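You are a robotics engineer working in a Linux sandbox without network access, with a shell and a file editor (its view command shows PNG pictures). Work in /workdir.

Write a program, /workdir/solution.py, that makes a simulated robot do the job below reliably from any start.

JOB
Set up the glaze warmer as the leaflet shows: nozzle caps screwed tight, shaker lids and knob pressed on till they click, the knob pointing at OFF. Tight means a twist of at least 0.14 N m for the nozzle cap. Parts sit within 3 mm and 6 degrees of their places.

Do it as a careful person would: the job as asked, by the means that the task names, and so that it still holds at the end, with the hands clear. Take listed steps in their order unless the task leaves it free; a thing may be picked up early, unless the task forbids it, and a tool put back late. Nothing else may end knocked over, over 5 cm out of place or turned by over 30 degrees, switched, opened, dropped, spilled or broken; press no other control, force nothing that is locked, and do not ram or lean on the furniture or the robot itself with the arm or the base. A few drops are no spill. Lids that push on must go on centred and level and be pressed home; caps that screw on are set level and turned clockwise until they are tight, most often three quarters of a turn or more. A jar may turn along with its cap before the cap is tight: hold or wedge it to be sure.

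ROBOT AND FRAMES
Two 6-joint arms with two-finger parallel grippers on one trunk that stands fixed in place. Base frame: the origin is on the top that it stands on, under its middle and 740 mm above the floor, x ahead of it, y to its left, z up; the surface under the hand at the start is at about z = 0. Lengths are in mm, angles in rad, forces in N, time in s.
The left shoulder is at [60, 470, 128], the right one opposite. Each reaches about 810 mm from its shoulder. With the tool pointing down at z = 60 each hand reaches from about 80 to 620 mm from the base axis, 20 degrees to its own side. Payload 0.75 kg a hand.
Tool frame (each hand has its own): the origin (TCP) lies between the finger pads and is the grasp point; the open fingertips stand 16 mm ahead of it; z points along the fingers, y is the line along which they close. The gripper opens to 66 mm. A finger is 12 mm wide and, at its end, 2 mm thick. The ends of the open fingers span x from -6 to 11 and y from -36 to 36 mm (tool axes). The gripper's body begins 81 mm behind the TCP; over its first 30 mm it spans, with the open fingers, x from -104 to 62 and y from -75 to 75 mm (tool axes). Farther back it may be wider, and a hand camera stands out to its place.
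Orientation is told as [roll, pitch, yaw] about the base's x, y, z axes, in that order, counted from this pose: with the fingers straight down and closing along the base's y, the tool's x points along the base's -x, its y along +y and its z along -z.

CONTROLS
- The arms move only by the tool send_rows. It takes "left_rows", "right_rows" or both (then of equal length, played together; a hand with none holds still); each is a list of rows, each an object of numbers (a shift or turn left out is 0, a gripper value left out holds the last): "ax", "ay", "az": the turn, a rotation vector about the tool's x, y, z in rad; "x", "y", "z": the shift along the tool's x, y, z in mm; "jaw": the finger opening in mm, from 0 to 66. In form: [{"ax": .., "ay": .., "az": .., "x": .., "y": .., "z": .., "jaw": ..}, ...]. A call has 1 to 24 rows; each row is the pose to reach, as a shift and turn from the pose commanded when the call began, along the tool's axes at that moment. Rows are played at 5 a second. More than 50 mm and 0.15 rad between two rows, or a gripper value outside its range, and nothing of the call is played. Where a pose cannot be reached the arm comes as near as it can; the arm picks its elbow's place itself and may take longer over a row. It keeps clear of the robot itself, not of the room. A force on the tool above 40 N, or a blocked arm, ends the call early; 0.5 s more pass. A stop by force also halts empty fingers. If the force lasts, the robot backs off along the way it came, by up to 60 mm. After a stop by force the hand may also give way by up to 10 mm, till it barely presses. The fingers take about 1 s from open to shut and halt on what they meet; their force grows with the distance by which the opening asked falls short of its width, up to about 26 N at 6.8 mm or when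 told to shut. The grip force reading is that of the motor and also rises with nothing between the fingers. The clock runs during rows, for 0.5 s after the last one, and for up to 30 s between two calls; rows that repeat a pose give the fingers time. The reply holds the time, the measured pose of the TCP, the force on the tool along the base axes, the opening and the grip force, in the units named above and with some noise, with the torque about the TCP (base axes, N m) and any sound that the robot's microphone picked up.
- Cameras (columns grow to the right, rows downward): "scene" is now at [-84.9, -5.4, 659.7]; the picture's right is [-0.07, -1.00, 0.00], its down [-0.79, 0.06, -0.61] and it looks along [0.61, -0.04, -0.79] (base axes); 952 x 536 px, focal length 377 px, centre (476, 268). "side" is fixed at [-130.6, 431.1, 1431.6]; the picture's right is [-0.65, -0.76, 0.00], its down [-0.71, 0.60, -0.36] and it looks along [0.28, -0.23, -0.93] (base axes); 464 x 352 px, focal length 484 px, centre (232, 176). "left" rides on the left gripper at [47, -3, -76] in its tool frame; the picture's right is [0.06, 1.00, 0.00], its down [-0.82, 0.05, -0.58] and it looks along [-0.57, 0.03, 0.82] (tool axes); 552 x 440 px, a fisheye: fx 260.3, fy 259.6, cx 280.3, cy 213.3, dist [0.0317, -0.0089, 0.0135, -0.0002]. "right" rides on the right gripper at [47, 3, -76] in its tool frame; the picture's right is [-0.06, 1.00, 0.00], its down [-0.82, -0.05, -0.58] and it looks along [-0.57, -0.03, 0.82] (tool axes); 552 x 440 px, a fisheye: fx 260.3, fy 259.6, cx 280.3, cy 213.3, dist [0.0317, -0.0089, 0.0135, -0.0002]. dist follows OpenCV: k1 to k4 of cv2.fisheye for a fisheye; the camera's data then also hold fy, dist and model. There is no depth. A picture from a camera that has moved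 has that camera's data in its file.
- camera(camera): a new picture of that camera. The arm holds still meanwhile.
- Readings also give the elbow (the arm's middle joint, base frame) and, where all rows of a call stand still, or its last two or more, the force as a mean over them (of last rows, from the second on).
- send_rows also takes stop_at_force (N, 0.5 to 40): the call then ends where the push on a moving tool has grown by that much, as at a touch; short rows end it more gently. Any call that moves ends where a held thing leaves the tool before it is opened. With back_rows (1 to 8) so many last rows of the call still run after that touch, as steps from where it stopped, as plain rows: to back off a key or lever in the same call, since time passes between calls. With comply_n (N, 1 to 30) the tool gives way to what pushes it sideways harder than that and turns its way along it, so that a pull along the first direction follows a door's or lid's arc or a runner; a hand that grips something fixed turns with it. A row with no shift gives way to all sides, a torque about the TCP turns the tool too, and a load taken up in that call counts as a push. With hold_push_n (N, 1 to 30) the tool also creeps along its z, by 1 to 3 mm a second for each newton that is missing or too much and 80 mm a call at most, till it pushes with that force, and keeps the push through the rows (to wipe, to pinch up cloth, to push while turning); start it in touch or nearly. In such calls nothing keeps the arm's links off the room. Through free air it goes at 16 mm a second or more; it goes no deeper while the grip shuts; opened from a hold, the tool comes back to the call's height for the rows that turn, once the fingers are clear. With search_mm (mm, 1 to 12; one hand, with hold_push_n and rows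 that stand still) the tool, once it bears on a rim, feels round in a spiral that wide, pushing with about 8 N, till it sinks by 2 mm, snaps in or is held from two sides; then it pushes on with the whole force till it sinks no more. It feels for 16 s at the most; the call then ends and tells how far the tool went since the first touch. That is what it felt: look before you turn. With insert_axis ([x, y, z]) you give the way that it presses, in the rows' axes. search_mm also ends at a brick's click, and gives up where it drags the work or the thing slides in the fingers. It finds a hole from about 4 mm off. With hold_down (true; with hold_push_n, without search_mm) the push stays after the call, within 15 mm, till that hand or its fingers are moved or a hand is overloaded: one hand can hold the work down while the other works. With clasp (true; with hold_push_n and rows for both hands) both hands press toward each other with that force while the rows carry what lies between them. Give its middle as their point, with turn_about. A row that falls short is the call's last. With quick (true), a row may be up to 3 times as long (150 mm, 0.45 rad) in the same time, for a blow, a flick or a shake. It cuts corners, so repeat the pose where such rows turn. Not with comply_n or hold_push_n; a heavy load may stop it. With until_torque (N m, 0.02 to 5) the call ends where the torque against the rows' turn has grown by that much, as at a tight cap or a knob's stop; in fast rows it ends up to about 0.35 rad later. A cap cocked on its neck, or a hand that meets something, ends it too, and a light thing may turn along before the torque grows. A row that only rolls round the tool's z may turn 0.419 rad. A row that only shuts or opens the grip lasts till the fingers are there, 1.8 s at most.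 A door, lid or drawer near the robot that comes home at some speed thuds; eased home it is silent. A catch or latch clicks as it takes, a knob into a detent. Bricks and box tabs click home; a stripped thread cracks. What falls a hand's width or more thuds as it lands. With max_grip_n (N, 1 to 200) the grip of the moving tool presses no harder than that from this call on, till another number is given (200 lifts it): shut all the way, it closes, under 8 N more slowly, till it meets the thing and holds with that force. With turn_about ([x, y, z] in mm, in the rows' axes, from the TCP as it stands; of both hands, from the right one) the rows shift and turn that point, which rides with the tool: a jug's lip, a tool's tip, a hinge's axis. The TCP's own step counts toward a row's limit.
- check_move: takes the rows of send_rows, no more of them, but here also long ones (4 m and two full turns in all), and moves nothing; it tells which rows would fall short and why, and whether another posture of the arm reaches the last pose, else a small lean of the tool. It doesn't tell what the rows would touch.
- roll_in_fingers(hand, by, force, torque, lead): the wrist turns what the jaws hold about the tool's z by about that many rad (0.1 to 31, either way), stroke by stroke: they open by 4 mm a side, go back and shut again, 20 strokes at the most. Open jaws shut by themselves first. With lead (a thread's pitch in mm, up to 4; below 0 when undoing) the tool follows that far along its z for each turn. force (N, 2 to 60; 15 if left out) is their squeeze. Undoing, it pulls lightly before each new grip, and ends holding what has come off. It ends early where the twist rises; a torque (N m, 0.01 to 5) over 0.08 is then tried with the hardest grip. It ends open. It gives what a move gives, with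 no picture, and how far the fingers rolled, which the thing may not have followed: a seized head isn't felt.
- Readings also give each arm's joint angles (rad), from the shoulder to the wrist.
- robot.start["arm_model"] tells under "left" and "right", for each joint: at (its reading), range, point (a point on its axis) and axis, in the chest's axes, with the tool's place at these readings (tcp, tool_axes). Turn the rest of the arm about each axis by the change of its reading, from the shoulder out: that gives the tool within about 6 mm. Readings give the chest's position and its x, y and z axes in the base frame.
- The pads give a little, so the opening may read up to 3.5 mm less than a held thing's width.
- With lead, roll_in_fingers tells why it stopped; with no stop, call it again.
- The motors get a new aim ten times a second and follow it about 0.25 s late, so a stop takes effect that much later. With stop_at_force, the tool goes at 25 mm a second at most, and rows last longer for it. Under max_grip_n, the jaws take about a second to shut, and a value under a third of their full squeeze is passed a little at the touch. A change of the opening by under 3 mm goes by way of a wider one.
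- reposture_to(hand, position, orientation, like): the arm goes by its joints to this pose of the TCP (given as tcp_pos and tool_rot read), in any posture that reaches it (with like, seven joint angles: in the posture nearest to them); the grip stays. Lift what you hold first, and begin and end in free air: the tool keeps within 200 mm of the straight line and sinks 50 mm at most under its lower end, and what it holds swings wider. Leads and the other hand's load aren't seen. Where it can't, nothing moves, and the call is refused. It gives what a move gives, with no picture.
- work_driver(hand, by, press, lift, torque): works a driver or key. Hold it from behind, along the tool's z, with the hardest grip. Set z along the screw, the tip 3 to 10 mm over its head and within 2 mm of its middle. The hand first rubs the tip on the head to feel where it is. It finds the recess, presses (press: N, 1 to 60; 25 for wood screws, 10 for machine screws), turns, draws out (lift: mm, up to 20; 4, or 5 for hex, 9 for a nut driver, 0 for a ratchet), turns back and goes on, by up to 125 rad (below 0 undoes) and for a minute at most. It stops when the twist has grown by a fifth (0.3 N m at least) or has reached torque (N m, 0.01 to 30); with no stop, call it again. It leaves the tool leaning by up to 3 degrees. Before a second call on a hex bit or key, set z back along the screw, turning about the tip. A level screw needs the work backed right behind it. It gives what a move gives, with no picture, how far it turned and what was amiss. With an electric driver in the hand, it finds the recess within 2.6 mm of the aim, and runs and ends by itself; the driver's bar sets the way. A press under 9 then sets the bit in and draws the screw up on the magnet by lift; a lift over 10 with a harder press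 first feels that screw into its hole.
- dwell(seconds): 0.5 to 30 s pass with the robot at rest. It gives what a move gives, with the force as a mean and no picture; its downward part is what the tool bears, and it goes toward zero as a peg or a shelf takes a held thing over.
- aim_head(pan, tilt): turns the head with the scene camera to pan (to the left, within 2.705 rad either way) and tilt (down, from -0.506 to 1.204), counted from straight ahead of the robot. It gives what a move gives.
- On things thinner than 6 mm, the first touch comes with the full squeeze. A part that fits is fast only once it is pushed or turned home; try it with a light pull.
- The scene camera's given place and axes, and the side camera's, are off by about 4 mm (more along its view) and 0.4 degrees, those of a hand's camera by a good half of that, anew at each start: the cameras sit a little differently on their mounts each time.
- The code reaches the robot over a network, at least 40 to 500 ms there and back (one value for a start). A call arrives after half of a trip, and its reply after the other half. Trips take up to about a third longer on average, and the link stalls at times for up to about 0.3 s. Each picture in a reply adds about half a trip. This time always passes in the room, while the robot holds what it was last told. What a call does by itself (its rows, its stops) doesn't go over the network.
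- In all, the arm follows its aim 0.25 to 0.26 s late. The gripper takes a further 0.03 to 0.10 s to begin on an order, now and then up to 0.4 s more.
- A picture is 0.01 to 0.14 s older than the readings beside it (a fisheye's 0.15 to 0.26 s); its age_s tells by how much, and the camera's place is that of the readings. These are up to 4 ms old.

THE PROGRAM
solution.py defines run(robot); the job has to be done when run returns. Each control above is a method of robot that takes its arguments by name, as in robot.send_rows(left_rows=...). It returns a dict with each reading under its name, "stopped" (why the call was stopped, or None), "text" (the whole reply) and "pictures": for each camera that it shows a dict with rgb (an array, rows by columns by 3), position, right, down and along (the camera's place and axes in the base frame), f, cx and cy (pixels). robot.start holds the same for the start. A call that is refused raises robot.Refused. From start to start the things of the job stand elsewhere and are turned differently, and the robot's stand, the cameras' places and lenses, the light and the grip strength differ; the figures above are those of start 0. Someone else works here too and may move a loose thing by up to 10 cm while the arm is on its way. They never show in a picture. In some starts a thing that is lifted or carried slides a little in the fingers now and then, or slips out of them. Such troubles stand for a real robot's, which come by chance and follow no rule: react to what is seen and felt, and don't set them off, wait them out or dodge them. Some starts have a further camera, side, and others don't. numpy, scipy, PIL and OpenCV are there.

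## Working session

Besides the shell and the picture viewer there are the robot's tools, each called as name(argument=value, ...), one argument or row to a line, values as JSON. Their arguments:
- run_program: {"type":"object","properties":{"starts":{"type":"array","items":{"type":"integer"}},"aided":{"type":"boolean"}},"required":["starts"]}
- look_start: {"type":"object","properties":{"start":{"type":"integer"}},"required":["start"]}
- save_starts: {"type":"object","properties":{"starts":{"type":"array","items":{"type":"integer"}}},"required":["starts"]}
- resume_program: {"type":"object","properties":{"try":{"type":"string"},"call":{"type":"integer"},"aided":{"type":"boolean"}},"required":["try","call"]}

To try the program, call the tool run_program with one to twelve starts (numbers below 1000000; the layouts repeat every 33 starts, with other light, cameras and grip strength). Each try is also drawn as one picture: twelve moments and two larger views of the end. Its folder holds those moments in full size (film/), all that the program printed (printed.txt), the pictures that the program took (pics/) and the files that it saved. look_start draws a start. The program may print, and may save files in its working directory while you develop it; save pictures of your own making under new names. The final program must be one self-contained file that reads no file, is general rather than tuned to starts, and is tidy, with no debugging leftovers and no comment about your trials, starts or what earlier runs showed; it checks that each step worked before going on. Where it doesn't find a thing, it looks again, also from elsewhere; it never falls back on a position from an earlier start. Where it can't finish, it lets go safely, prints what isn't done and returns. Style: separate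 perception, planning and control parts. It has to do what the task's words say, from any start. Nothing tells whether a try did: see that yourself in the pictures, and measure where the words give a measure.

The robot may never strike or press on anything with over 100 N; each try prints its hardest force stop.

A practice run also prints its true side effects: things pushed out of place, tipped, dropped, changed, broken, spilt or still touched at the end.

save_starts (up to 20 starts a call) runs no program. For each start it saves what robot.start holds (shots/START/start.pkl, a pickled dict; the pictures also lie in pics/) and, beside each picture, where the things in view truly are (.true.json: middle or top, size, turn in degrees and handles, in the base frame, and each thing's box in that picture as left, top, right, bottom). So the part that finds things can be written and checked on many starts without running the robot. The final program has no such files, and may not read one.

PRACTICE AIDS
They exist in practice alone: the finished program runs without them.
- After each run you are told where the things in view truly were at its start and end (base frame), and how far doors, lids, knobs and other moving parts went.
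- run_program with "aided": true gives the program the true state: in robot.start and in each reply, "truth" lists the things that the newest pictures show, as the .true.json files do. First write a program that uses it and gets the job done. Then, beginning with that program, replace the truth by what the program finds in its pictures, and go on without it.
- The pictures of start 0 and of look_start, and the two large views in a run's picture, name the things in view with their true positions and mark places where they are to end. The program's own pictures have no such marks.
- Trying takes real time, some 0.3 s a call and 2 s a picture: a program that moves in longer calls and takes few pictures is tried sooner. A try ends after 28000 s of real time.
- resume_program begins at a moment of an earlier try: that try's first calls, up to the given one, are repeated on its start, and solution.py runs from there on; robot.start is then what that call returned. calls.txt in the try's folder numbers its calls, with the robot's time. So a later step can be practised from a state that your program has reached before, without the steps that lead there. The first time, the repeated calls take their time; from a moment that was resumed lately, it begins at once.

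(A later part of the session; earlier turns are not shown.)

```bash
cd /workdir && cat src/c_picture.py src/d_world.py
```

```text
# ======================================================================================
# Perception: pictures, and fitting poses to their edges
# ======================================================================================

def sample(image, pixels):
    """The image's values at pixel positions of shape (n, m, 2), interpolated."""
    return cv2.remap(image, pixels.astype(np.float32), None, cv2.INTER_LINEAR, borderMode=cv2.BORDER_REPLICATE)


def nearest(image, pixels):
    """The image's values at the pixels nearest to these positions."""
    return image[np.clip(pixels[..., 1] + 0.5, 0, image.shape[0] - 1).astype(np.int32),
                 np.clip(pixels[..., 0] + 0.5, 0, image.shape[1] - 1).astype(np.int32)]


def disc(radius):
    return cv2.getStructuringElement(cv2.MORPH_ELLIPSE, (2 * int(radius) + 1,) * 2)


def tones_of(rgb):
    """Log brightness and two log colour ratios, freed of the camera's exposure and colour cast by
    means of the table top and the board."""
    logs = np.log(cv2.GaussianBlur(rgb.astype(np.float32), (0, 0), 0.55) + 12)
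    tones = np.dstack([logs.mean(2), logs[..., 0] - logs[..., 1], logs[..., 1] - logs[..., 2]])
    offsets = np.vstack([tones[::4, ::4].reshape(-1, 3) - known for known in GROUND_TONES])
    offsets = offsets[abs(offsets[:, 0]) < 0.7]
    cast_ = np.zeros(3)
    for width in (0.04, 0.04, 0.03, 0.03, 0.025, 0.025, 0.025):
        weights = np.exp(-0.5 * (length(offsets[:, 1:] - cast_[1:]) / width) ** 2)
        cast_ = weights @ offsets / (weights.sum() + 20)
    return tones - cast_.astype(np.float32)


class Palette:
    """How likely each colour is for each material, tabulated over a grid of tones."""
    LOW, CELL, COUNT = np.array([2.6, -0.9, -0.7]), np.array([0.1, 0.02, 0.025]), (36, 105, 92)

    def __init__(self):
        tones = (self.LOW + self.CELL * lattice(*map(range, self.COUNT))).astype(np.float32)
        density = np.full((len(tones), UNKNOWN + 1), 0.1, np.float32)
        for material, share, *numbers in COLOURS:
            mean, deviation = np.float32(numbers[:3]), np.float32(numbers[3:])
            distance = (((tones - mean) / deviation) ** 2).sum(1)
            density[:, material] += share / (15 * deviation.prod()) * (1 + distance / 8) ** -5.5
        density[:, UNKNOWN] = density.max(1)
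        self.log = np.log(density)
        self.plausible = np.minimum(1, 3 * np.sqrt(density / density[:, UNKNOWN:]))

    def index(self, tones):
        cells = np.clip(np.rint((tones - self.LOW) / self.CELL), 0, np.array(self.COUNT) - 1).astype(np.int32)
        return np.ravel_multi_index(tuple(cells.transpose(2, 0, 1)), self.COUNT).astype(np.int32)


PALETTE = Palette()


def camera_pose(data):
    u, _, v = np.linalg.svd(np.array([data["right"], data["down"], data["along"]]).T)
    return pose(u @ v, data["position"])


class Picture:
    """One camera picture with its lens and the camera's pose (x right, y down, z along the view)."""

    def __init__(self, data):
        self.rgb = np.asarray(data["rgb"])
        self.size = np.array(self.rgb.shape[1::-1])
        self.focal = np.float32([data["f"], data.get("fy", data["f"])])
        self.lens = np.float32(data["dist"]) if data.get("model") == "fisheye" else None
        self.middle = np.float32([data["cx"], data["cy"]]) - (0.5 if self.lens is None else 0)
        self.pose = camera_pose(data)
        self.doubt = spread(0.5 * DEG, 5)
        self.valid = np.ones(self.rgb.shape[:2], bool)
        if self.lens is not None:
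            rows, columns = np.indices(self.valid.shape)
            self.valid = np.hypot(columns - self.middle[0], rows - self.middle[1]) < FISHEYE_CIRCLE
        self.colours = PALETTE.index(tones_of(self.rgb))
        red, green, blue = self.rgb.astype(np.float32).transpose(2, 0, 1)
        self.contrast = np.dstack([(red + green + blue) / 3 + 30, 2 * (red - green), 1.5 * ((red + green) / 2 - blue)])

    @property
    def eye(self):
        return self.pose[:3, 3]

    def _bend(self, angle):
        square = angle * angle
        k1, k2, k3, k4 = self.lens
        return angle * (1 + square * (k1 + square * (k2 + square * (k3 + square * k4))))

    def project(self, points):
        return self.image_of((points - self.eye) @ self.pose[:3, :3])

    def image_of(self, local):
        if self.lens is None:
            scale = 1 / np.maximum(local[..., 2], 1e-3)
        else:
            radius = np.maximum(np.hypot(local[..., 0], local[..., 1]), 1e-9)
            scale = self._bend(np.arctan2(radius, local[..., 2])) / radius
        return local[..., :2] * scale[..., None] * self.focal + self.middle

    def rays(self, pixels):
        flat = (pixels - self.middle) / self.focal
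        radius = np.maximum(length(flat), 1e-9)
        if self.lens is None:
            angle = np.arctan(radius)
        else:
            angle = target = np.minimum(radius, 1.6)
            for _ in range(7):
                angle = angle * target / self._bend(angle)
        local = np.concatenate([flat * (np.sin(angle) / radius)[..., None], np.cos(angle)[..., None]], axis=-1)
        return local @ self.pose[:3, :3].T

    def shows(self, pixels):
        """Whether these pixels lie in the usable part of the picture."""
        index = np.clip(np.rint(pixels), 0, self.size - 1).astype(int)
        return np.all((pixels > 2) & (pixels < self.size - 3), axis=-1) & self.valid[index[..., 1], index[..., 0]]

    def scale_at(self, point):
        """Pixels per mm at a point."""
        offset = point - self.eye
        return self.focal[0] / max(length(offset) if self.lens is not None else offset @ self.pose[:3, 2], 1)


class Contour:
    """The lines that a body draws in a picture, and the picture's edges beside them."""
    STEP = 0.5

    def __init__(self, picture, body, others=(), limit=260):
        self.picture, self.body = picture, body
        points, spans = body.outline(picture.eye)
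        pixels = picture.project(points)
        extent = length(picture.project(points + 0.1 * spans) - pixels) * 10
        keep = np.flatnonzero(picture.shows(pixels) & (extent > 0.05))
        total = extent[keep].sum()
        if len(keep) > limit:
            keep = keep[np.unique(np.searchsorted(np.cumsum(extent[keep]), (np.arange(limit) + 0.5) * total / limit))]
            extent = np.maximum(extent, total / limit)
        sight = points[keep] - picture.eye
        depth, _ = cast([body] + [other for other in others if other is not body], picture.eye, unit(sight))
        keep = keep[depth > length(sight) - 1.5]
        self.points = carry(inverse(body.pose), points[keep])
        self.tangents = unit(spans[keep]) @ body.pose[:3, :3]
        self.extent = extent[keep]
        self.pixels, self.normals = self.trace()
        beside = self.pixels[:, None] + np.array([[-1.0], [1.0]]) * self.normals[:, None]
        self.materials = cast([body], picture.eye, picture.rays(beside.reshape(-1, 2)))[1].reshape(-1, 2)

    def __len__(self):
        return len(self.points)

    def trace(self):
        """Pixel positions and unit normals of the contour's pieces at the present poses."""
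        pixels = self.picture.project(carry(self.body.pose, self.points))
        along = unit(self.picture.project(carry(self.body.pose, self.points + 0.1 * self.tangents)) - pixels)
        return pixels, along[:, ::-1] * [1, -1]

    def scan(self, reach):
        """Finds the edges within `reach` pixels across each piece: their offsets and strengths (0 to 1)."""
        self.pixels, self.normals = self.trace()
        steps = np.arange(-reach - 1.5, reach + 1.6, self.STEP)
        across = self.pixels[:, None] + steps[:, None] * self.normals[:, None]
        along = (self.normals[:, ::-1] * [1, -1])[:, None]
        values = sum(sample(self.picture.contrast, across + shift * along) for shift in (-1.2, 0, 1.2)) / 3
        slope = length(values[:, 4:] + values[:, 3:-1] - values[:, 1:-3] - values[:, :-4]) / 3
        before, here, after = slope[:, :-2], slope[:, 1:-1], slope[:, 2:]
        peak = (here > before) & (here >= after) & self.picture.shows(across[:, 3:-3])
        self.offsets = steps[3:-3] + peak * self.STEP * (after - before) / np.maximum(4 * here - 2 * (before + after), 1e-6)
        self.strengths = peak * here ** 2 / (here ** 2 + (EDGE_SLOPE * values[:, 3:-3, 0]) ** 2)
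        colours = nearest(self.picture.colours, across)
        for side, beside in enumerate((colours[:, :-6], colours[:, 6:])):
            own, other = self.materials[:, side, None], self.materials[:, 1 - side, None]
            self.strengths *= np.where(own >= 0, 0.1 + 0.9 * PALETTE.plausible[beside, own],
                                       1 - 0.3 * PALETTE.plausible[beside, other])

    def match(self, blur):
        """For each piece, the way to its likeliest edge (pixels), the weight of that match, and how
        the piece moves across the picture per mm."""
        points = carry(self.body.pose, self.points)
        pixels = self.picture.project(points[:, None] + np.r_[[[0, 0, 0]], 0.05 * np.eye(3)])
        moved = np.einsum("nij,nj->ni", pixels - self.pixels[:, None], self.normals)
        gaps = self.offsets - moved[:, :1]
        odds = self.strengths ** 2 * np.exp(-0.5 * (gaps / blur) ** 2)
        total = odds.sum(1) + 1e-9
        return points, (odds * gaps).sum(1) / total, total / (total + 0.1), (moved[:, 1:] - moved[:, :1]) / 0.05

    def support(self, blur=1.2):
        """The share of the contour that lies on edges of the picture.  Creases may well be invisible."""
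        if not len(self):
            return 0.0
        self.scan(2.5)
        found = (np.minimum(1.5 * self.strengths, 1) * np.exp(-0.5 * (self.offsets / blur) ** 2)).max(1)
        return float(np.average(found, weights=self.extent * np.where(np.equal(*self.materials.T), 0.15 + 0.5 * found, 1)))


def fit(pairs, free, scenery, blurs, ties=(), means=None):
    """Moves the `free` pictures and bodies so that the contours of the (picture, body) `pairs` come to
    lie on edges.  Their poses (or `means`) and doubts are the prior and are replaced by the result.
    `blurs` are the match widths in pixels, coarse to fine.  A tie is (body, function) where the function gives
    the gradient and the value, in standard deviations, of a quantity that should be zero."""
    slots = {id(item): slice(6 * k, 6 * k + 6) for k, item in enumerate(free)}
    priors = [(item, (means or {}).get(item, item.pose), np.linalg.inv(item.doubt)) for item in free]
    for blur in blurs:
        contours = [Contour(picture, body, scenery, 700 if len(body.solids) > 5 else 220) for picture, body in pairs]
        contours = [contour for contour in contours if len(contour) > 3]
        for contour in contours:
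            contour.scan(np.ceil(2.5 * blur + 1))
        for _ in range(4):
            matrix, pull = np.zeros((6 * len(free),) * 2), np.zeros(6 * len(free))
            for item, mean, information in priors:
                slot = slots[id(item)]
                matrix[slot, slot] += information
                pull[slot] -= information @ twist_between(mean, item.pose)
            for item, function in ties:
                gradient, value = function(item)
                slot = slots[id(item)]
                matrix[slot, slot] += np.outer(gradient, gradient)
                pull[slot] -= gradient * value
            for contour in contours:
                points, gaps, weights, rates = contour.match(blur)
                rows = np.zeros((len(points), len(pull)))
                for item, sign in ((contour.body, 1), (contour.picture, -1)):
                    if id(item) in slots:
                        rows[:, slots[id(item)]] = sign * np.c_[cross(points - item.pose[:3, 3], rates), rates]
                weights = weights * np.minimum(contour.extent / 8, 1) / (0.3 + 0.25 * blur) ** 2
                matrix += rows.T @ (rows * weights[:, None])
                pull += rows.T @ (gaps * weights)
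            step = np.linalg.solve(matrix, pull)
            for item in free:
                item.pose = twisted(item.pose, step[slots[id(item)]])
    covariance = np.linalg.inv(matrix)
    for item in free:
        item.doubt = covariance[slots[id(item)], slots[id(item)]]



# ======================================================================================
# Perception: what is known of the hands and of the table
# ======================================================================================

class Drift:
    """How far a tool truly lies from where its motors read it, as a twist that varies smoothly with
    the joint angles: a Gaussian process that learns from the hand's pictures."""
    FRAMES = ((1.2 * DEG, 3), (1.8 * DEG, 4), (1.5 * DEG, 2), (1.2 * DEG, 1.5))
    RIPPLES = ((0.9, 0.8 * DEG, 4.0), (0.15, 0.12 * DEG, 0.6))
    WEIGHTS = np.array([0.7, 1, 1, 1, 1, 0.35])
    MEMORY = 70

    def __init__(self, chain):
        self.chain = chain
        self.joints, self.rows, self.values = np.zeros((0, 6)), np.zeros((0, 6, 6)), np.zeros((0, 6))
        self.pulls, self.steady, self.precision = np.zeros((0, 6)), np.zeros(6 * len(self.FRAMES)), np.zeros((0, 0))
        self.latest = np.zeros(6)

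    def _basis(self, joints):
        """Twists that are constant in the base, the turret, the wrist and the tool."""
        tool = self.chain.forward(joints)[..., :3, :3]
        frames = (np.eye(3), about(2, self.chain.sense * joints[..., 0]),
                  tool @ about(2, -self.chain.sense * joints[..., 5]), tool)
        basis = np.zeros(joints.shape + (6 * len(frames),))
        for k, (frame, (turns, shifts)) in enumerate(zip(frames, self.FRAMES)):
            basis[..., :3, 6 * k:6 * k + 3], basis[..., 3:, 6 * k + 3:6 * k + 6] = turns * frame, shifts * frame
        return basis

    def _ripples(self, first, second):
        square = cdist(first * self.WEIGHTS, second * self.WEIGHTS, "sqeuclidean")
        return [(np.exp(-0.5 * square / width ** 2), spread(turns, shifts)) for width, turns, shifts in self.RIPPLES]

    def _covariance(self, first, second):
        steady = self._basis(first).reshape(-1, len(self.steady)) @ self._basis(second).reshape(-1, len(self.steady)).T
        return steady + sum(np.kron(near, size) for near, size in self._ripples(first, second))

    def _noise(self, joints):
        jacobian = 0.0005 * self.chain.jacobian(joints)
        return jacobian @ jacobian.T + spread(0.02 * DEG, 0.1)

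    def at(self, joints):
        flat = joints.reshape(-1, 6)
        ripple = sum(near @ self.pulls @ size for near, size in self._ripples(flat, self.joints))
        nearness = np.exp(-0.5 * cdist(flat, self.joints[-1:], "sqeuclidean") / 0.4 ** 2).sum(1, keepdims=True)
        return (self._basis(flat) @ self.steady + ripple + nearness * self.latest).reshape(joints.shape)

    def doubt(self, joints):
        link = self._covariance(joints[None], self.joints)
        return self._covariance(joints[None], joints[None]) + self._noise(joints) - link @ self.precision @ link.T

    def learn(self, joints, before, after):
        """Takes in what a picture added: `before` and `after` are the twist's mean and covariance."""
        scale = np.r_[[DEG] * 3, 1, 1, 1]
        old, new = (np.linalg.inv(doubt / np.outer(scale, scale)) for _, doubt in (before, after))
        gains, axes = np.linalg.eigh(new - old)
        gains = np.sqrt(np.maximum(gains, 1e-4))
        rows = gains[:, None] * axes.T / scale
        value = rows @ before[0] + np.where(gains > 0.02, axes.T @ new @ ((after[0] - before[0]) / scale) / gains, 0)
        keep = np.flatnonzero((length((self.joints - joints) * self.WEIGHTS) > 0.02)
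                              | (length(self.rows[:, :, 3:]).sum(1) > 3 * length(rows[:, 3:]).sum()))
        if len(keep) >= self.MEMORY:
            apart = cdist(self.joints[keep], self.joints[keep]) + 9 * np.tri(len(keep))
            keep = np.delete(keep, apart[:-8].min(1).argmin())
        self.joints, self.rows, self.values = (np.r_[known[keep], [fresh]] for known, fresh in
                                               ((self.joints, joints), (self.rows, rows), (self.values, value)))
        rows = block_diag(*self.rows)
        prior = self._covariance(self.joints, self.joints) + block_diag(*map(self._noise, self.joints))
        gain = np.linalg.solve(rows @ prior @ rows.T + np.eye(len(rows)), rows).T
        self.precision, self.pulls = gain @ rows, (gain @ self.values.ravel()).reshape(-1, 6)
        self.steady = np.einsum("nij,ni->j", self._basis(self.joints), self.pulls)
        self.latest = self.latest + after[0] - self.at(joints)


def box_points(box, pitch):
    """Points on the surface of a box (x0, x1, y0, y1, z0, z1)."""
    ends = np.reshape(box[:6], (3, 2))
    points = lattice(*(np.linspace(a, b, int(np.ceil((b - a) / pitch)) + 1) for a, b in ends))
    return points[((points == ends[:, 0]) | (points == ends[:, 1])).any(1)]


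class Hand:
    """An arm as it is read and as it truly stands, and what it holds."""
    LINK_RADII = np.repeat([42, 38, 44], [8, 8, 3])

    def __init__(self, name, start):
        self.name = name
        self.chain = Chain(np.add(start["chest position"], start["arm_model"][name]["point"][1]))
        self.drift = Drift(self.chain)
        self.load, self.hold = None, np.eye(4)
        self.read(start)
        self.mount = self.told_mount = inverse(self.chain.forward(self.joints)) @ camera_pose(start["pictures"][name])

    def read(self, reply):
        roll, pitch, yaw = reply[f"{self.name}_tool_rot"]
        self.joints = np.delete(reply[f"{self.name}_joint angles"], 2)
        self.gap = reply[f"{self.name}_finger_gap"]
        self.agree_with(pose(about(2, yaw) @ about(1, pitch) @ about(0, roll) @ DOWN, reply[f"{self.name}_tcp_pos"]))

    def agree_with(self, reading):
        """Sharpens the coarse joint angles by a reading of the tool's pose."""
        weights = np.repeat([1 / 0.0004, 1 / 0.12], 3)
        rows = self.chain.jacobian(self.joints) * weights[:, None]
        miss = twist_between(self.chain.forward(self.joints), reading) * weights
        self.joints = self.joints + np.linalg.solve(rows.T @ rows + np.eye(6) / 0.001 ** 2, rows.T @ miss)

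    def tool_at(self, joints):
        return twisted(self.chain.forward(joints), self.drift.at(joints))

    @property
    def tool(self):
        return self.tool_at(self.joints)

    def joints_for(self, tools, rounds=3):
        """The joint readings at which the tool truly has these poses."""
        joints = self.chain.solve(tools)
        for _ in range(rounds):
            joints = self.chain.solve(twisted(tools, -self.drift.at(np.maximum(joints, self.chain.LOW))))
        return joints

    def link_balls(self, joints):
        """Middles of the balls, of LINK_RADII, that enclose the arm up to the gripper's motor."""
        tool, _, places = self.chain.links(joints)
        shoulder, elbow, wrist = (places[..., k, None, :] for k in (1, 2, 3))
        shares = np.linspace(1 / 8, 1, 8)[:, None]
        return np.concatenate([shoulder + shares * (elbow - shoulder), elbow + shares * (wrist - elbow),
                               wrist + shares[:3] * 120 * tool[..., None, :3, 2]], axis=-2)


class Thing(Body):
    """One of the things on the table.  It is `known` once it has been seen, until it is missed."""

    def __init__(self, kind, place=None):
        super().__init__(kind.solids, np.eye(4) if place is None else place)
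        self.kind, self.known, self.seated, self.support = kind, place is not None, False, np.nan

    @property
    def centre(self):
        return carry(self.pose, self.kind.centre)


class World:
    """The warmer, the things round it and the two hands."""

    def __init__(self, start):
        self.hands = [Hand(name, start) for name in ("left", "right")]
        self.warmer, self.leaflet = Thing(WARMER), Thing(LEAFLET)
        self.parts = [Thing(kind) for kind in (INSERT, PLATE, *BOTTLES, *SHAKERS, KNOB, THERMOMETER, *[CAP, LID] * 3)]
        self.robot = Body([lathe([(radius, 0, UNKNOWN), (radius, top, UNKNOWN), (0, top, UNKNOWN)], (x, y, 0), 3, 500)
                           for x, y, radius, top in ROBOT_POSTS], np.eye(4))

    def other(self, hand):
        return self.hands[1 - self.hands.index(hand)]

    def standing(self):
        """The parts whose place is known and that no hand holds."""
        return [part for part in self.parts if part.known and all(part is not hand.load for hand in self.hands)]

    def scenery(self):
        return [thing for thing in (self.warmer, self.leaflet) if thing.known] + self.standing() + [self.robot]

    def ground(self, points):
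        """The height of whatever would bear a thing at these points."""
        height = np.zeros(points.shape[:-1])
        if self.warmer.known:
            local = carry(inverse(self.warmer.pose), points)
            for box in WARMER.bounds[:GROUND_BOXES]:
                height[footprint_distance(local, box) < 0] = box[5]
        return height

    def lowered(self, kind, poses):
        """The poses, moved up or down till the thing touches the ground."""
        points = carry(poses, kind.outside)
        return shifted(poses, (self.ground(points) - points[..., 2]).max(-1)[..., None] * Z)

    def nearest_rest(self, kind, place):
        """The pose nearest to this one in which the thing lies flat."""
        up = place[2, :3]
        spins = about(2, [-heading(-up)]) if kind.folds == ROUND else kind.spins[:, :3, :3]
        ups = np.array([(rest @ spin)[2] for rest in kind.rests for spin in spins])
        level = turned_about(place, swing(place[:3, :3] @ ups[(ups @ up).argmax()], Z), carry(place, kind.centre))
        return self.lowered(kind, level)
```

```bash
cd /workdir && cat src/f_eyes.py src/g_plan.py
```

```text
# ======================================================================================
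# Perception: taking pictures and keeping the world up to date
# ======================================================================================

SEARCH_ORDER = [[INSERT], [PLATE], BOTTLES, SHAKERS, [LID, CAP], [KNOB], [THERMOMETER]]
STANDARDS = (0.6, 0.55, 0.47)


def blot(picture, points, margin):
    """Marks the convex shape round some points as unusable in a picture."""
    if (((points - picture.eye) @ picture.pose[:3, 2]) > 1).all() or picture.lens is not None:
        mask = np.zeros(picture.valid.shape, np.uint8)
        outline = cv2.convexHull(np.clip(picture.project(points), -3000, 3000).astype(np.int32))
        cv2.fillConvexPoly(mask, outline, 1)
        cv2.polylines(mask, [outline], True, 1, 2 * margin + 1)
        picture.valid &= mask == 0


def blot_arm(picture, hand, own):
    """Marks what an arm hides as unusable; `own` tells that the picture is from its own camera."""
    tool = picture.pose @ inverse(hand.mount) if own else hand.tool
    ahead = own or unit(tool[:3, 3] - picture.eye) @ picture.pose[:3, 2] > 0.2
    for side, piece in itertools.product((-1, 1), FINGER_SOLIDS if ahead else ()):
        points = np.r_[piece.corners, piece.points]
        blot(picture, carry(tool, (points + Y * hand.gap / 2) * [1, side, 1]), 4 if own else 10)
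    for box in GRIPPER_BOXES if ahead and not own else ():
        blot(picture, carry(tool, box_points(box, 200)), 10)
    mask = np.zeros(picture.valid.shape, np.uint8)
    mask[GRIPPER_ROW:] = own
    for middle, radius in zip(hand.link_balls(hand.joints)[:12 if own else None], hand.LINK_RADII):
        if unit(middle - picture.eye) @ picture.pose[:3, 2] > 0.3:
            outline = picture.project(middle + radius * unit(box_points((-1, 1) * 3, 1)))
            cv2.fillConvexPoly(mask, cv2.convexHull(np.clip(outline, -3000, 3000).astype(np.int32)), 1)
    picture.valid &= mask == 0


def calibrate_mount(hand, pictures):
    """Finds where a hand's camera truly sits from the dark outlines of the fingers.  `pictures` are
    pairs of a picture and the gap between the fingers."""
    shares = np.linspace(0, 1, 8)[:, None, None]
    lines = (FINGER_LINES[:, 0] + shares * (FINGER_LINES[:, 1] - FINGER_LINES[:, 0])).reshape(-1, 3)
    along = np.tile(unit(FINGER_LINES[:, 1] - FINGER_LINES[:, 0]), (len(shares), 1))
    deviations = np.repeat([0.22 * DEG, 2.0], 3)

    def traced(error, shift=0.0):
        back = inverse(twisted(hand.told_mount, error * deviations))
        return np.array([[picture.project(carry(picture.pose @ back, (lines + shift * along + Y * gap / 2) * [1, side, 1]))
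                          for side in (-1, 1)] for picture, gap in pictures])

    error = np.zeros(6)
    for reach in (18, 10, 5, 3):
        pixels = traced(error)
        outward = unit(traced(error, 0.1) - pixels)[..., ::-1] * [[[1, -1]], [[-1, 1]]]
        steps = np.arange(-reach, reach + 0.1, 0.25)
        grey = np.array([sample(picture.contrast[..., 0].copy(), rows.reshape(-1, len(steps), 2)) - 30 for (picture, _), rows
                         in zip(pictures, pixels[..., None, :] + steps[:, None] * outward[..., None, :])])
        rise = ((grey[..., 14:] - grey[..., 8:-6]) * (grey[..., :-14] < 70)).reshape(pixels.shape[:-1] + (-1,))
        edges = pixels + steps[11:-3][rise.argmax(-1)][..., None] * outward
        outward *= (rise.max(-1) > 15)[..., None]
        error = least_squares(lambda guess: np.r_[((traced(guess) - edges) * outward).sum(-1).ravel(), 0.7 * guess],
                              error, loss="soft_l1", f_scale=0.7, max_nfev=15).x
    hand.mount = twisted(hand.told_mount, error * deviations)


class Eyes:
    """Takes pictures and keeps the world in step with them."""

    def __init__(self, robot, world):
        self.robot, self.world = robot, world

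    def _take(self, camera):
        return Picture(self.robot.camera(camera=camera)["pictures"][camera])

    def _in_view(self, picture, things, share=0.3):
        return [thing for thing in things
                if picture.shows(picture.project(carry(thing.pose, thing.kind.outside))).mean() > share]

    def overview(self):
        """A picture from the head, aligned with the warmer; None if the warmer isn't found."""
        world, picture = self.world, self._take("scene")
        for hand in world.hands:
            blot_arm(picture, hand, own=False)
        if world.warmer.known:
            fit([(picture, world.warmer)], [picture], world.scenery(), (4, 2.5, 1.5, 1))
        elif not find_warmer(world, picture):
            return None
        return picture

    def look(self, hand, focus=(), calibrate=False):
        """A picture from a hand.  It corrects the hand's pose, its load's, and those of the `focus` things."""
        picture = self._take(hand.name)
        hand.agree_with(picture.pose @ inverse(hand.told_mount))
        if calibrate:
            calibrate_mount(hand, [(picture, hand.gap)])
        picture.pose = hand.tool @ hand.mount
        for arm in self.world.hands:
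            blot_arm(picture, arm, own=arm is hand)
        if hand.load:
            self._follow_load(hand, picture)
        for part in dict.fromkeys(self._follow_hand(hand, picture, list(focus))):
            if not part.seated:
                part.known = False
                self.search([picture], [part], part.centre, 130)
                #D note('   MISSED', part.kind.name, 'refound' if part.known else 'lost', part.centre)
        return picture

    def _follow_load(self, hand, picture):
        """Fits the load where it was in the fingers and where it may have slid, and keeps the better."""
        tool, load = hand.tool, hand.load
        load.pose = expected = tool @ hand.hold
        axes = block_diag(tool[:3, :3], tool[:3, :3])
        to_load, to_eye = (lever(point - carry(tool, PINCH)) @ axes for point in (expected[:3, 3], picture.eye))
        slid = best_twist(picture, [load], [], to_eye @ spread([3 * DEG, 10 * DEG, 3 * DEG], [4, 1, 5]) @ to_eye.T)
        results = []
        for start in (expected, picture.pose @ inverse(twisted(picture.pose, slid)) @ expected):
            load.pose, load.doubt = start, to_load @ spread([2 * DEG, 3 * DEG, 1.5 * DEG], [2, 0.7, 2]) @ to_load.T
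            fit([(picture, load)], [load], [], (4, 2.5, 1.5, 1))
            results.append((Contour(picture, load).support(1.5) - 0.03 * len(results), load.pose))
        load.support, load.pose = max(results, key=lambda result: result[0])
        #D note('   load', np.array([r[0] for r in results]), twist_between(hand.hold, inverse(tool) @ load.pose)/UN, 'sd', np.sqrt(np.diag(load.doubt))/UN)
        hand.hold = inverse(tool) @ load.pose
        for box in load.kind.bounds:
            points = np.vstack([solid.points for solid in load.solids])
            blot(picture, carry(load.pose, points[box_distance(points, box) < 0.5]), 3)

    def _follow_hand(self, hand, picture, focus):
        """Fits the camera to the warmer and the nearest parts; a part that isn't there is missed."""
        world, told, scenery = self.world, picture.pose, self.world.scenery()
        before = hand.drift.at(hand.joints), 2 * hand.drift.doubt(hand.joints) + spread(0.1 * DEG, 0.5)
        arm = lever(picture.eye - hand.tool[:3, 3])
        doubt = arm @ before[1] @ arm.T
        marks = sorted(self._in_view(picture, world.standing(), 0.15),
                       key=lambda part: (part not in focus, length(part.centre - picture.eye)))[:7]
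        priors = {part: (part.pose, part.doubt + (spread(0.1 * DEG, 0.12) if part.seated else spread([0, 0, DEG], [1, 1, 0])))
                  for part in marks}
        start = twisted(told, best_twist(picture, [world.warmer, *marks], scenery, doubt + spread(0, 1)))
        while True:
            picture.pose, picture.doubt = start, doubt
            fit([(picture, thing) for thing in (world.warmer, *marks)], [picture, *self._reset(marks, priors)],
                scenery, (3.5, 2, 1.3, 1), means={picture: told})
            for part in (world.warmer, *marks):
                part.support = self._support(picture, part, scenery)
            absent = [part for part in marks if part.support < 0.33]
            #D note('   look', hand.name[0], twist_between(told, picture.pose)/UN, 'sd', np.sqrt(np.diag(picture.doubt))/UN, ' '.join(f'{p.kind.name[:4]}{p.support:.2f}' for p in (world.warmer, *marks)))
            if not absent:
                break
            marks = [part for part in marks if part not in self._reset(absent, priors)]
        back = np.linalg.inv(arm)
        after = twist_between(hand.chain.forward(hand.joints), picture.pose @ inverse(hand.mount)), back @ picture.doubt @ back.T
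        if not world.warmer.support < 0.4:
            hand.drift.learn(hand.joints, before, after)
        return [part for part in self._in_view(picture, priors, 0.6) if part not in marks] \
            + [part for part in focus if part not in marks]

    @staticmethod
    def _reset(parts, priors):
        for part in parts:
            part.pose, part.doubt = priors[part]
        return parts

    @staticmethod
    def _support(picture, thing, scenery):
        """The share of a thing's contour that lies on edges; NaN if too little of it is in view."""
        contour = Contour(picture, thing, scenery)
        return contour.support(1.5) if contour.extent.sum() > (400 if thing.kind is WARMER else 60) else np.nan

    def search(self, pictures, parts, near=(0, 0, 0), within=np.inf):
        """Looks for missing parts in pictures: the large and plain ones first, and ever less strictly."""
        world = self.world
        bodies = world.scenery() + [Body([TABLE_TOP], world.warmer.pose)]
        search = Search(world, [Evidence(picture, bodies) for picture in pictures])
        for standard, group in itertools.product(STANDARDS, SEARCH_ORDER):
            search.find([part for part in parts if part.kind in group], standard, near, within)
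        return search


# ======================================================================================
# Planning: clearance, grips, stop-overs and routes
# ======================================================================================

class Cloud:
    """Points on a moving shape, in clusters so that far ones can be skipped."""

    def __init__(self, points, count):
        seeds = farthest_apart(points, count)
        groups = [points[cdist(points, seeds).argmin(1) == k] for k in range(len(seeds))]
        self.points = np.array([np.resize(group, (max(map(len, groups)), 3)) for group in groups], np.float32)
        self.middles = (self.points.min(1) + self.points.max(1)) / 2
        self.radii = length(self.points - self.middles[:, None]).max(1)


@functools.cache
def finger_cloud(gap):
    tip, root = FINGER_SOLIDS
    points = np.r_[tip.corners, tip.points[tip.points[:, 2] > -36], farthest_apart(root.points, 30)] + Y * gap / 2
    return Cloud(np.r_[points, points * [1, -1, 1]], 12)


@functools.cache
def load_cloud(kind):
    return Cloud(kind.outside, 6)


GRIPPER_CLOUD = Cloud(np.vstack([box_points(box, 17) for box in GRIPPER_BOXES]), 24)
FAR = 25.0


class Room:
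    """Tells how far one arm and its load keep from everything else, up to FAR."""

    def __init__(self, world, hand, without=()):
        self.hand, other = hand, world.other(hand)
        self.obstacles = [(world.warmer.pose, box) for box in ROOM_BOUNDS]
        self.obstacles += [(thing.pose, box) for thing in (world.warmer, world.leaflet, *world.standing())
                           if thing not in without for box in thing.kind.bounds]
        self.obstacles += [(other.tool, (*box, 0)) for box in (*GRIPPER_BOXES, (-28, 28, -58, 58, -82, 16))]
        self.obstacles += [(pose(position=middle), (-radius, radius) * 3 + (radius,))
                           for middle, radius in zip(other.link_balls(other.joints)[8:], other.LINK_RADII[8:])]
        posts = sorted(ROBOT_POSTS, key=lambda post: post[1] * hand.chain.shoulder[1])
        self.obstacles += [(np.eye(4), (x - r, x + r, y - r, y + r, 0, top, r)) for x, y, r, top in posts]
        self.own_foot = sum(post[1] * hand.chain.shoulder[1] > 0 for post in posts)

    def gaps(self, cloud, poses):
        """The distance of a cloud from each obstacle (columns) for each pose (rows)."""
        result = np.full((len(poses), len(self.obstacles)), FAR)
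        middles = carry(poses, cloud.middles)
        for column, (frame, box) in enumerate(self.obstacles):
            back = inverse(frame)
            rows, groups = np.nonzero(box_distance(carry(back, middles), box) < cloud.radii + FAR)
            if len(rows):
                points = carry((back @ poses[rows]).astype(np.float32), cloud.points[groups])
                np.minimum.at(result[:, column], rows, box_distance(points, np.float32(box)).min(1))
        return result

    def body_gap(self, tools, joints):
        """The least distance of the gripper's body and of the arm, for each pose."""
        balls = self.hand.link_balls(joints)
        links = [(box_distance(carry(inverse(frame), balls), box) - self.hand.LINK_RADII).min(1)
                 for frame, box in self.obstacles[:-self.own_foot]]
        return np.minimum(np.min(links, axis=0), self.gaps(GRIPPER_CLOUD, tools).min(1))

    def least_gap(self, joints, opening):
        """The least distance of the whole arm and its load, for each posture."""
        hand, tools = self.hand, self.hand.tool_at(joints)
        least = np.minimum(self.body_gap(tools, joints), self.gaps(finger_cloud(round(opening)), tools).min(1))
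        return np.minimum(least, self.gaps(load_cloud(hand.load.kind), tools @ hand.hold).min(1)) if hand.load else least


def within_reach(hand, tool, pivot=PINCH):
    """Joint angles for a tool pose; where it is out of reach, the tool leans outward about `pivot`."""
    point = carry(tool, pivot)
    sideways = unit(cross(point - hand.chain.shoulder, Z))
    leans = turn(np.outer(np.linspace(0, 1, 40) ** 1.6 * 1.2, sideways))
    joints = hand.joints_for(pose(leans, point - leans @ point) @ tool)
    if abs(joints[0, 5]) > 2.5:
        joints[:, 5] = joints[0, 5] + wrapped(joints[:, 5] - joints[0, 5])
    slack = hand.chain.slack(joints * [1, 1, 1, 1, 1, 0])
    return np.clip(joints[np.minimum(slack, 0).argmax()], hand.chain.LOW, hand.chain.HIGH)


def straight(hand, start, end, pivot=PINCH):
    """Postures that take the tool from one pose to another, with `pivot` on a straight line."""
    start, end = (tool @ pose(position=pivot) for tool in (start, end))
    twist = twist_between(start, end)
    count = int(max(length(twist[3:]) / 12, length(twist[:3]) / 0.15)) + 1
    path = np.array([within_reach(hand, twisted(start, twist * k / count) @ pose(position=-pivot), pivot)
                     for k in range(count + 1)])
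    path[:, 5] = np.clip(np.unwrap(path[:, 5]), hand.chain.LOW[5], hand.chain.HIGH[5])
    return path


def finely(path, step=0.04):
    return np.vstack([path[:1]] + [np.linspace(a, b, int(abs((b - a) * [1, 1, 1, 0.6, 0.6, 0.3]).max() / step) + 2)[1:]
                                   for a, b in zip(path, path[1:])])


def route(world, hand, goal, opening):
    """A path of postures to the goal that keeps as low as is safe, and by how much it lacks clearance."""
    room, ends = Room(world, hand), np.array([hand.joints, goal])
    tools, best = hand.tool_at(ends), (None, np.inf)
    at_ends = room.least_gap(ends, opening)
    rises = [straight(hand, tool, shifted(tool, Z * max(340 - tool[2, 3], 1))) for tool in tools]
    for rise, end in zip(rises, ends):
        rise[:, 5] = np.clip(rise[:, 5] - rise[0, 5] + end[5], hand.chain.LOW[5], hand.chain.HIGH[5])
        rise[0] = end
    for tucked, height in itertools.product((False, True), range(int(tools[:, 2, 3].min()), 370, 30)):
        up, down = (rise[:1 + max(int((height - tool[2, 3]) / 12), 0)] for rise, tool in zip(rises, tools))
        detour = [np.r_[q[0], TUCKED, (up[-1, 5] + down[-1, 5]) / 2] for q in (up[-1], down[-1]) if tucked]
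        path = finely(np.array([*up, *detour, *down[::-1]]))
        places = hand.chain.forward(path)[:, :3, 3]
        wanted = np.min([gap - 3 + 0.3 * np.maximum(length(places - place) - 10, 0)
                         for gap, place in zip(at_ends, places[[0, -1]])], axis=0)
        lack = (np.minimum(wanted, 20) - room.least_gap(path, opening)).max()
        if lack < best[1] - 1:
            best = path, lack
        if best[1] <= 0:
            break
    return best


TUCKED = [-0.75, 1.9, 0, 1.75]


@dataclass(eq=False)
class Stop:
    """A pose at which a part is taken or left.  It is let go in the pose `arrival` if that differs,
    and comes straight down over the last `depth`."""
    pose: np.ndarray
    arrival: np.ndarray = None
    depth: float = 6.0
    cost: float = 0.0
    strictness: float = 1.0


@dataclass(eq=False)
class Transfer:
    """One hand takes a part with the tool at `grip` in the part's frame and leaves it at `stop` with
    the tool at `release`."""
    hand: Hand
    grip: np.ndarray
    width: float
    stop: Stop
    release: np.ndarray
    cost: float


class Planner:
    """Finds the cheapest way of getting a part to its seat, if need be by setting it down on the way
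    to stand it up or to pass it to the other hand."""
    STOP_COST = 9.0

    def __init__(self, world, part):
        self.world, self.part, self.kind = world, part, part.kind
        self.rooms = [Room(world, hand, without=[part]) for hand in world.hands]
        self.grips = self.kind.spins[:, None] @ np.array([grip.pose for grip in self.kind.grips])
        self.widths = np.array([grip.width for grip in self.kind.grips])

    def grip_costs(self, room, stops, taking):
        """The cost of each grip at each stop, indexed by stop, spin and grip."""
        hand = room.hand
        places = np.array([stop.pose if taking or stop.arrival is None else stop.arrival for stop in stops])
        tools = places[:, None, None] @ self.grips
        costs = np.full(tools.shape[:3], np.inf)
        index = np.array(np.nonzero((tools[..., 2, 2] < -0.45) & (abs(tools[..., 2, 1]) < 0.55)))
        index = index[:, hand.chain.slack(hand.chain.solve(tools[tuple(index)])) > -0.4]
        tools = tools[tuple(index)]
        if not len(tools):
            return costs
        depth, strictness = np.array([(stop.depth, stop.strictness) for stop in stops])[index[0]].T
        joints, above = hand.joints_for(tools, 1), hand.joints_for(shifted(tools, np.outer(depth + 4, Z)), 1)
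        slack = np.minimum(hand.chain.slack(joints), hand.chain.slack(above))
        keep = (slack > 0.02) & (abs(joints[:, 5]) < 2.7)
        index, tools, joints, slack, strictness = index[:, keep], tools[keep], joints[keep], slack[keep], strictness[keep]
        lean, camera_low = np.arccos(-tools[:, 2, 2].clip(-1, 1)), np.maximum(-tools[:, 2, 0], 0)
        total = strictness * ((lean / 0.6) ** 2 + camera_low ** 2) + (tools[:, 2, 1] / 0.25) ** 2 \
            + 4 * np.maximum(1 - slack / 0.35, 0) ** 2 + 0.05 * joints[:, 5] ** 2 + 0.3 * joints[:, 3] ** 2
        total += crowding(room.body_gap(tools, joints) - 2, 14)
        for width in np.unique(self.widths):
            same = np.flatnonzero((self.widths[index[2]] == width) & np.isfinite(total))
            total[same] += crowding(room.gaps(finger_cloud(round(width + 9)), tools[same]), 8).sum(1)
        costs[tuple(index)] = total
        return costs + [grip.cost / 2 for grip in self.kind.grips]

    def spots(self, count):
        """Level places with room all round, spread over the table, with a cost for each."""
        places = lattice(np.arange(110, 520, 20), np.arange(-520, 521, 20), [0])
        rim = (self.kind.radius * 0.6 + 14) * about(2, np.arange(8) * np.pi / 4)[:, 0]
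        ground = self.world.ground(places[:, None] + rim)
        places[:, 2] = ground[:, 0]
        places = places[(np.ptp(ground, axis=1) == 0) & (ground[:, 0] <= BOARD_TOP)]
        free = np.min([box_distance(carry(inverse(frame), places * [1, 1, 0] + 15 * Z), box)
                       for frame, box in self.rooms[0].obstacles if frame is not self.world.warmer.pose or box[5] > BOARD_TOP], axis=0)
        free -= self.kind.radius * 0.6
        spots = []
        while len(spots) < count and free.max() > 22:
            best = (np.minimum(free, 60) - 0.04 * abs(places[:, 1])).argmax()
            spots.append((places[best], 3 * max(1 - free[best] / 60, 0)))
            free[length(places - places[best]) < 75] = -1e3
        return spots

    def stopovers(self, thorough):
        """Poses in which the part can be set down on the way: upright, and if `thorough` also lying."""
        kind, stops = self.kind, []
        for place, cost in self.spots(14):
            for rest in kind.rests[:2 if thorough and not kind.squat else 1]:
                turns = 8 if rest[2, 2] < 0.99 else max(12 // kind.folds, 1)
                for rotation in about(2, np.arange(turns) * np.pi / (4 if rest[2, 2] < 0.99 else 6)) @ rest:
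                    stops.append(Stop(self.world.lowered(kind, pose(rotation, place - rotation @ kind.centre)), cost=cost))
            if thorough and kind.squat:
                for upright, axis in itertools.product(stops[-turns::2], about(2, np.arange(6) * np.pi / 3)[:, 0]):
                    arrival = self.world.lowered(kind, turned_about(upright.pose, axis * 28 * DEG, place))
                    stops.append(Stop(upright.pose, arrival, cost=cost + 2))
        return stops

    def transfer(self, goal):
        """The first transfer of the best sequence, or None if there is none."""
        best = None
        for depth in range(3):
            if best is None or best.cost > depth * self.STOP_COST + 3:
                stops = self.stopovers(thorough=depth > 1) if depth else []
                best = self._cheapest([Stop(squared(self.part)), *stops, goal]) or best
        return best

    def _cheapest(self, stops):
        taking = np.array([self.grip_costs(room, stops[:-1], True) for room in self.rooms])
        leaving = np.array([self.grip_costs(room, stops[1:], False) for room in self.rooms])
        legs = taking.min(2)[:, :, None] + leaving.min(2)[:, None]
        tolls = np.array([stop.cost + self.STOP_COST for stop in stops[1:-1]] + [0])
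        onward = np.r_[np.full(len(stops) - 2, np.inf), 0]
        for _ in range(2):
            onward[:-1] = (legs.min((0, 3)) + tolls + onward).min(1)[1:]
        totals = legs[:, 0] + (tolls + onward)[:, None]
        if not np.isfinite(totals.min()):
            return None
        side, target, grip = np.unravel_index(totals.argmin(), totals.shape)
        stop = stops[target + 1]
        taken = stops[0].pose @ self.grips[taking[side, 0, :, grip].argmin(), grip]
        left = (stop.pose if stop.arrival is None else stop.arrival) @ self.grips[leaving[side, target, :, grip].argmin(), grip]
        return Transfer(self.world.hands[side], inverse(self.part.pose) @ taken, self.widths[grip], stop, left, totals.min())


def crowding(gaps, comfortable):
    return np.where(gaps > 0.3, 4 * np.maximum(1 - gaps / comfortable, 0) ** 2, np.inf)


def squared(part):
    """A part's pose; a round one is spun about its axis till its y axis is level."""
    return part.pose @ pose(about(2, heading(-part.pose[2]))) if part.kind.folds == ROUND else part.pose


def nearest_spin(kind, place, like):
    """Among the poses that leave a thing just as `place` does, the one nearest to `like`."""
    relative = place[:3, :3].T @ like[:3, :3]
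    spin = np.arctan2(relative[1, 0] - relative[0, 1], relative[0, 0] + relative[1, 1])
    return place @ pose(about(2, spin if kind.folds == ROUND else spin - wrapped(spin, 2 * np.pi / kind.folds)))
```

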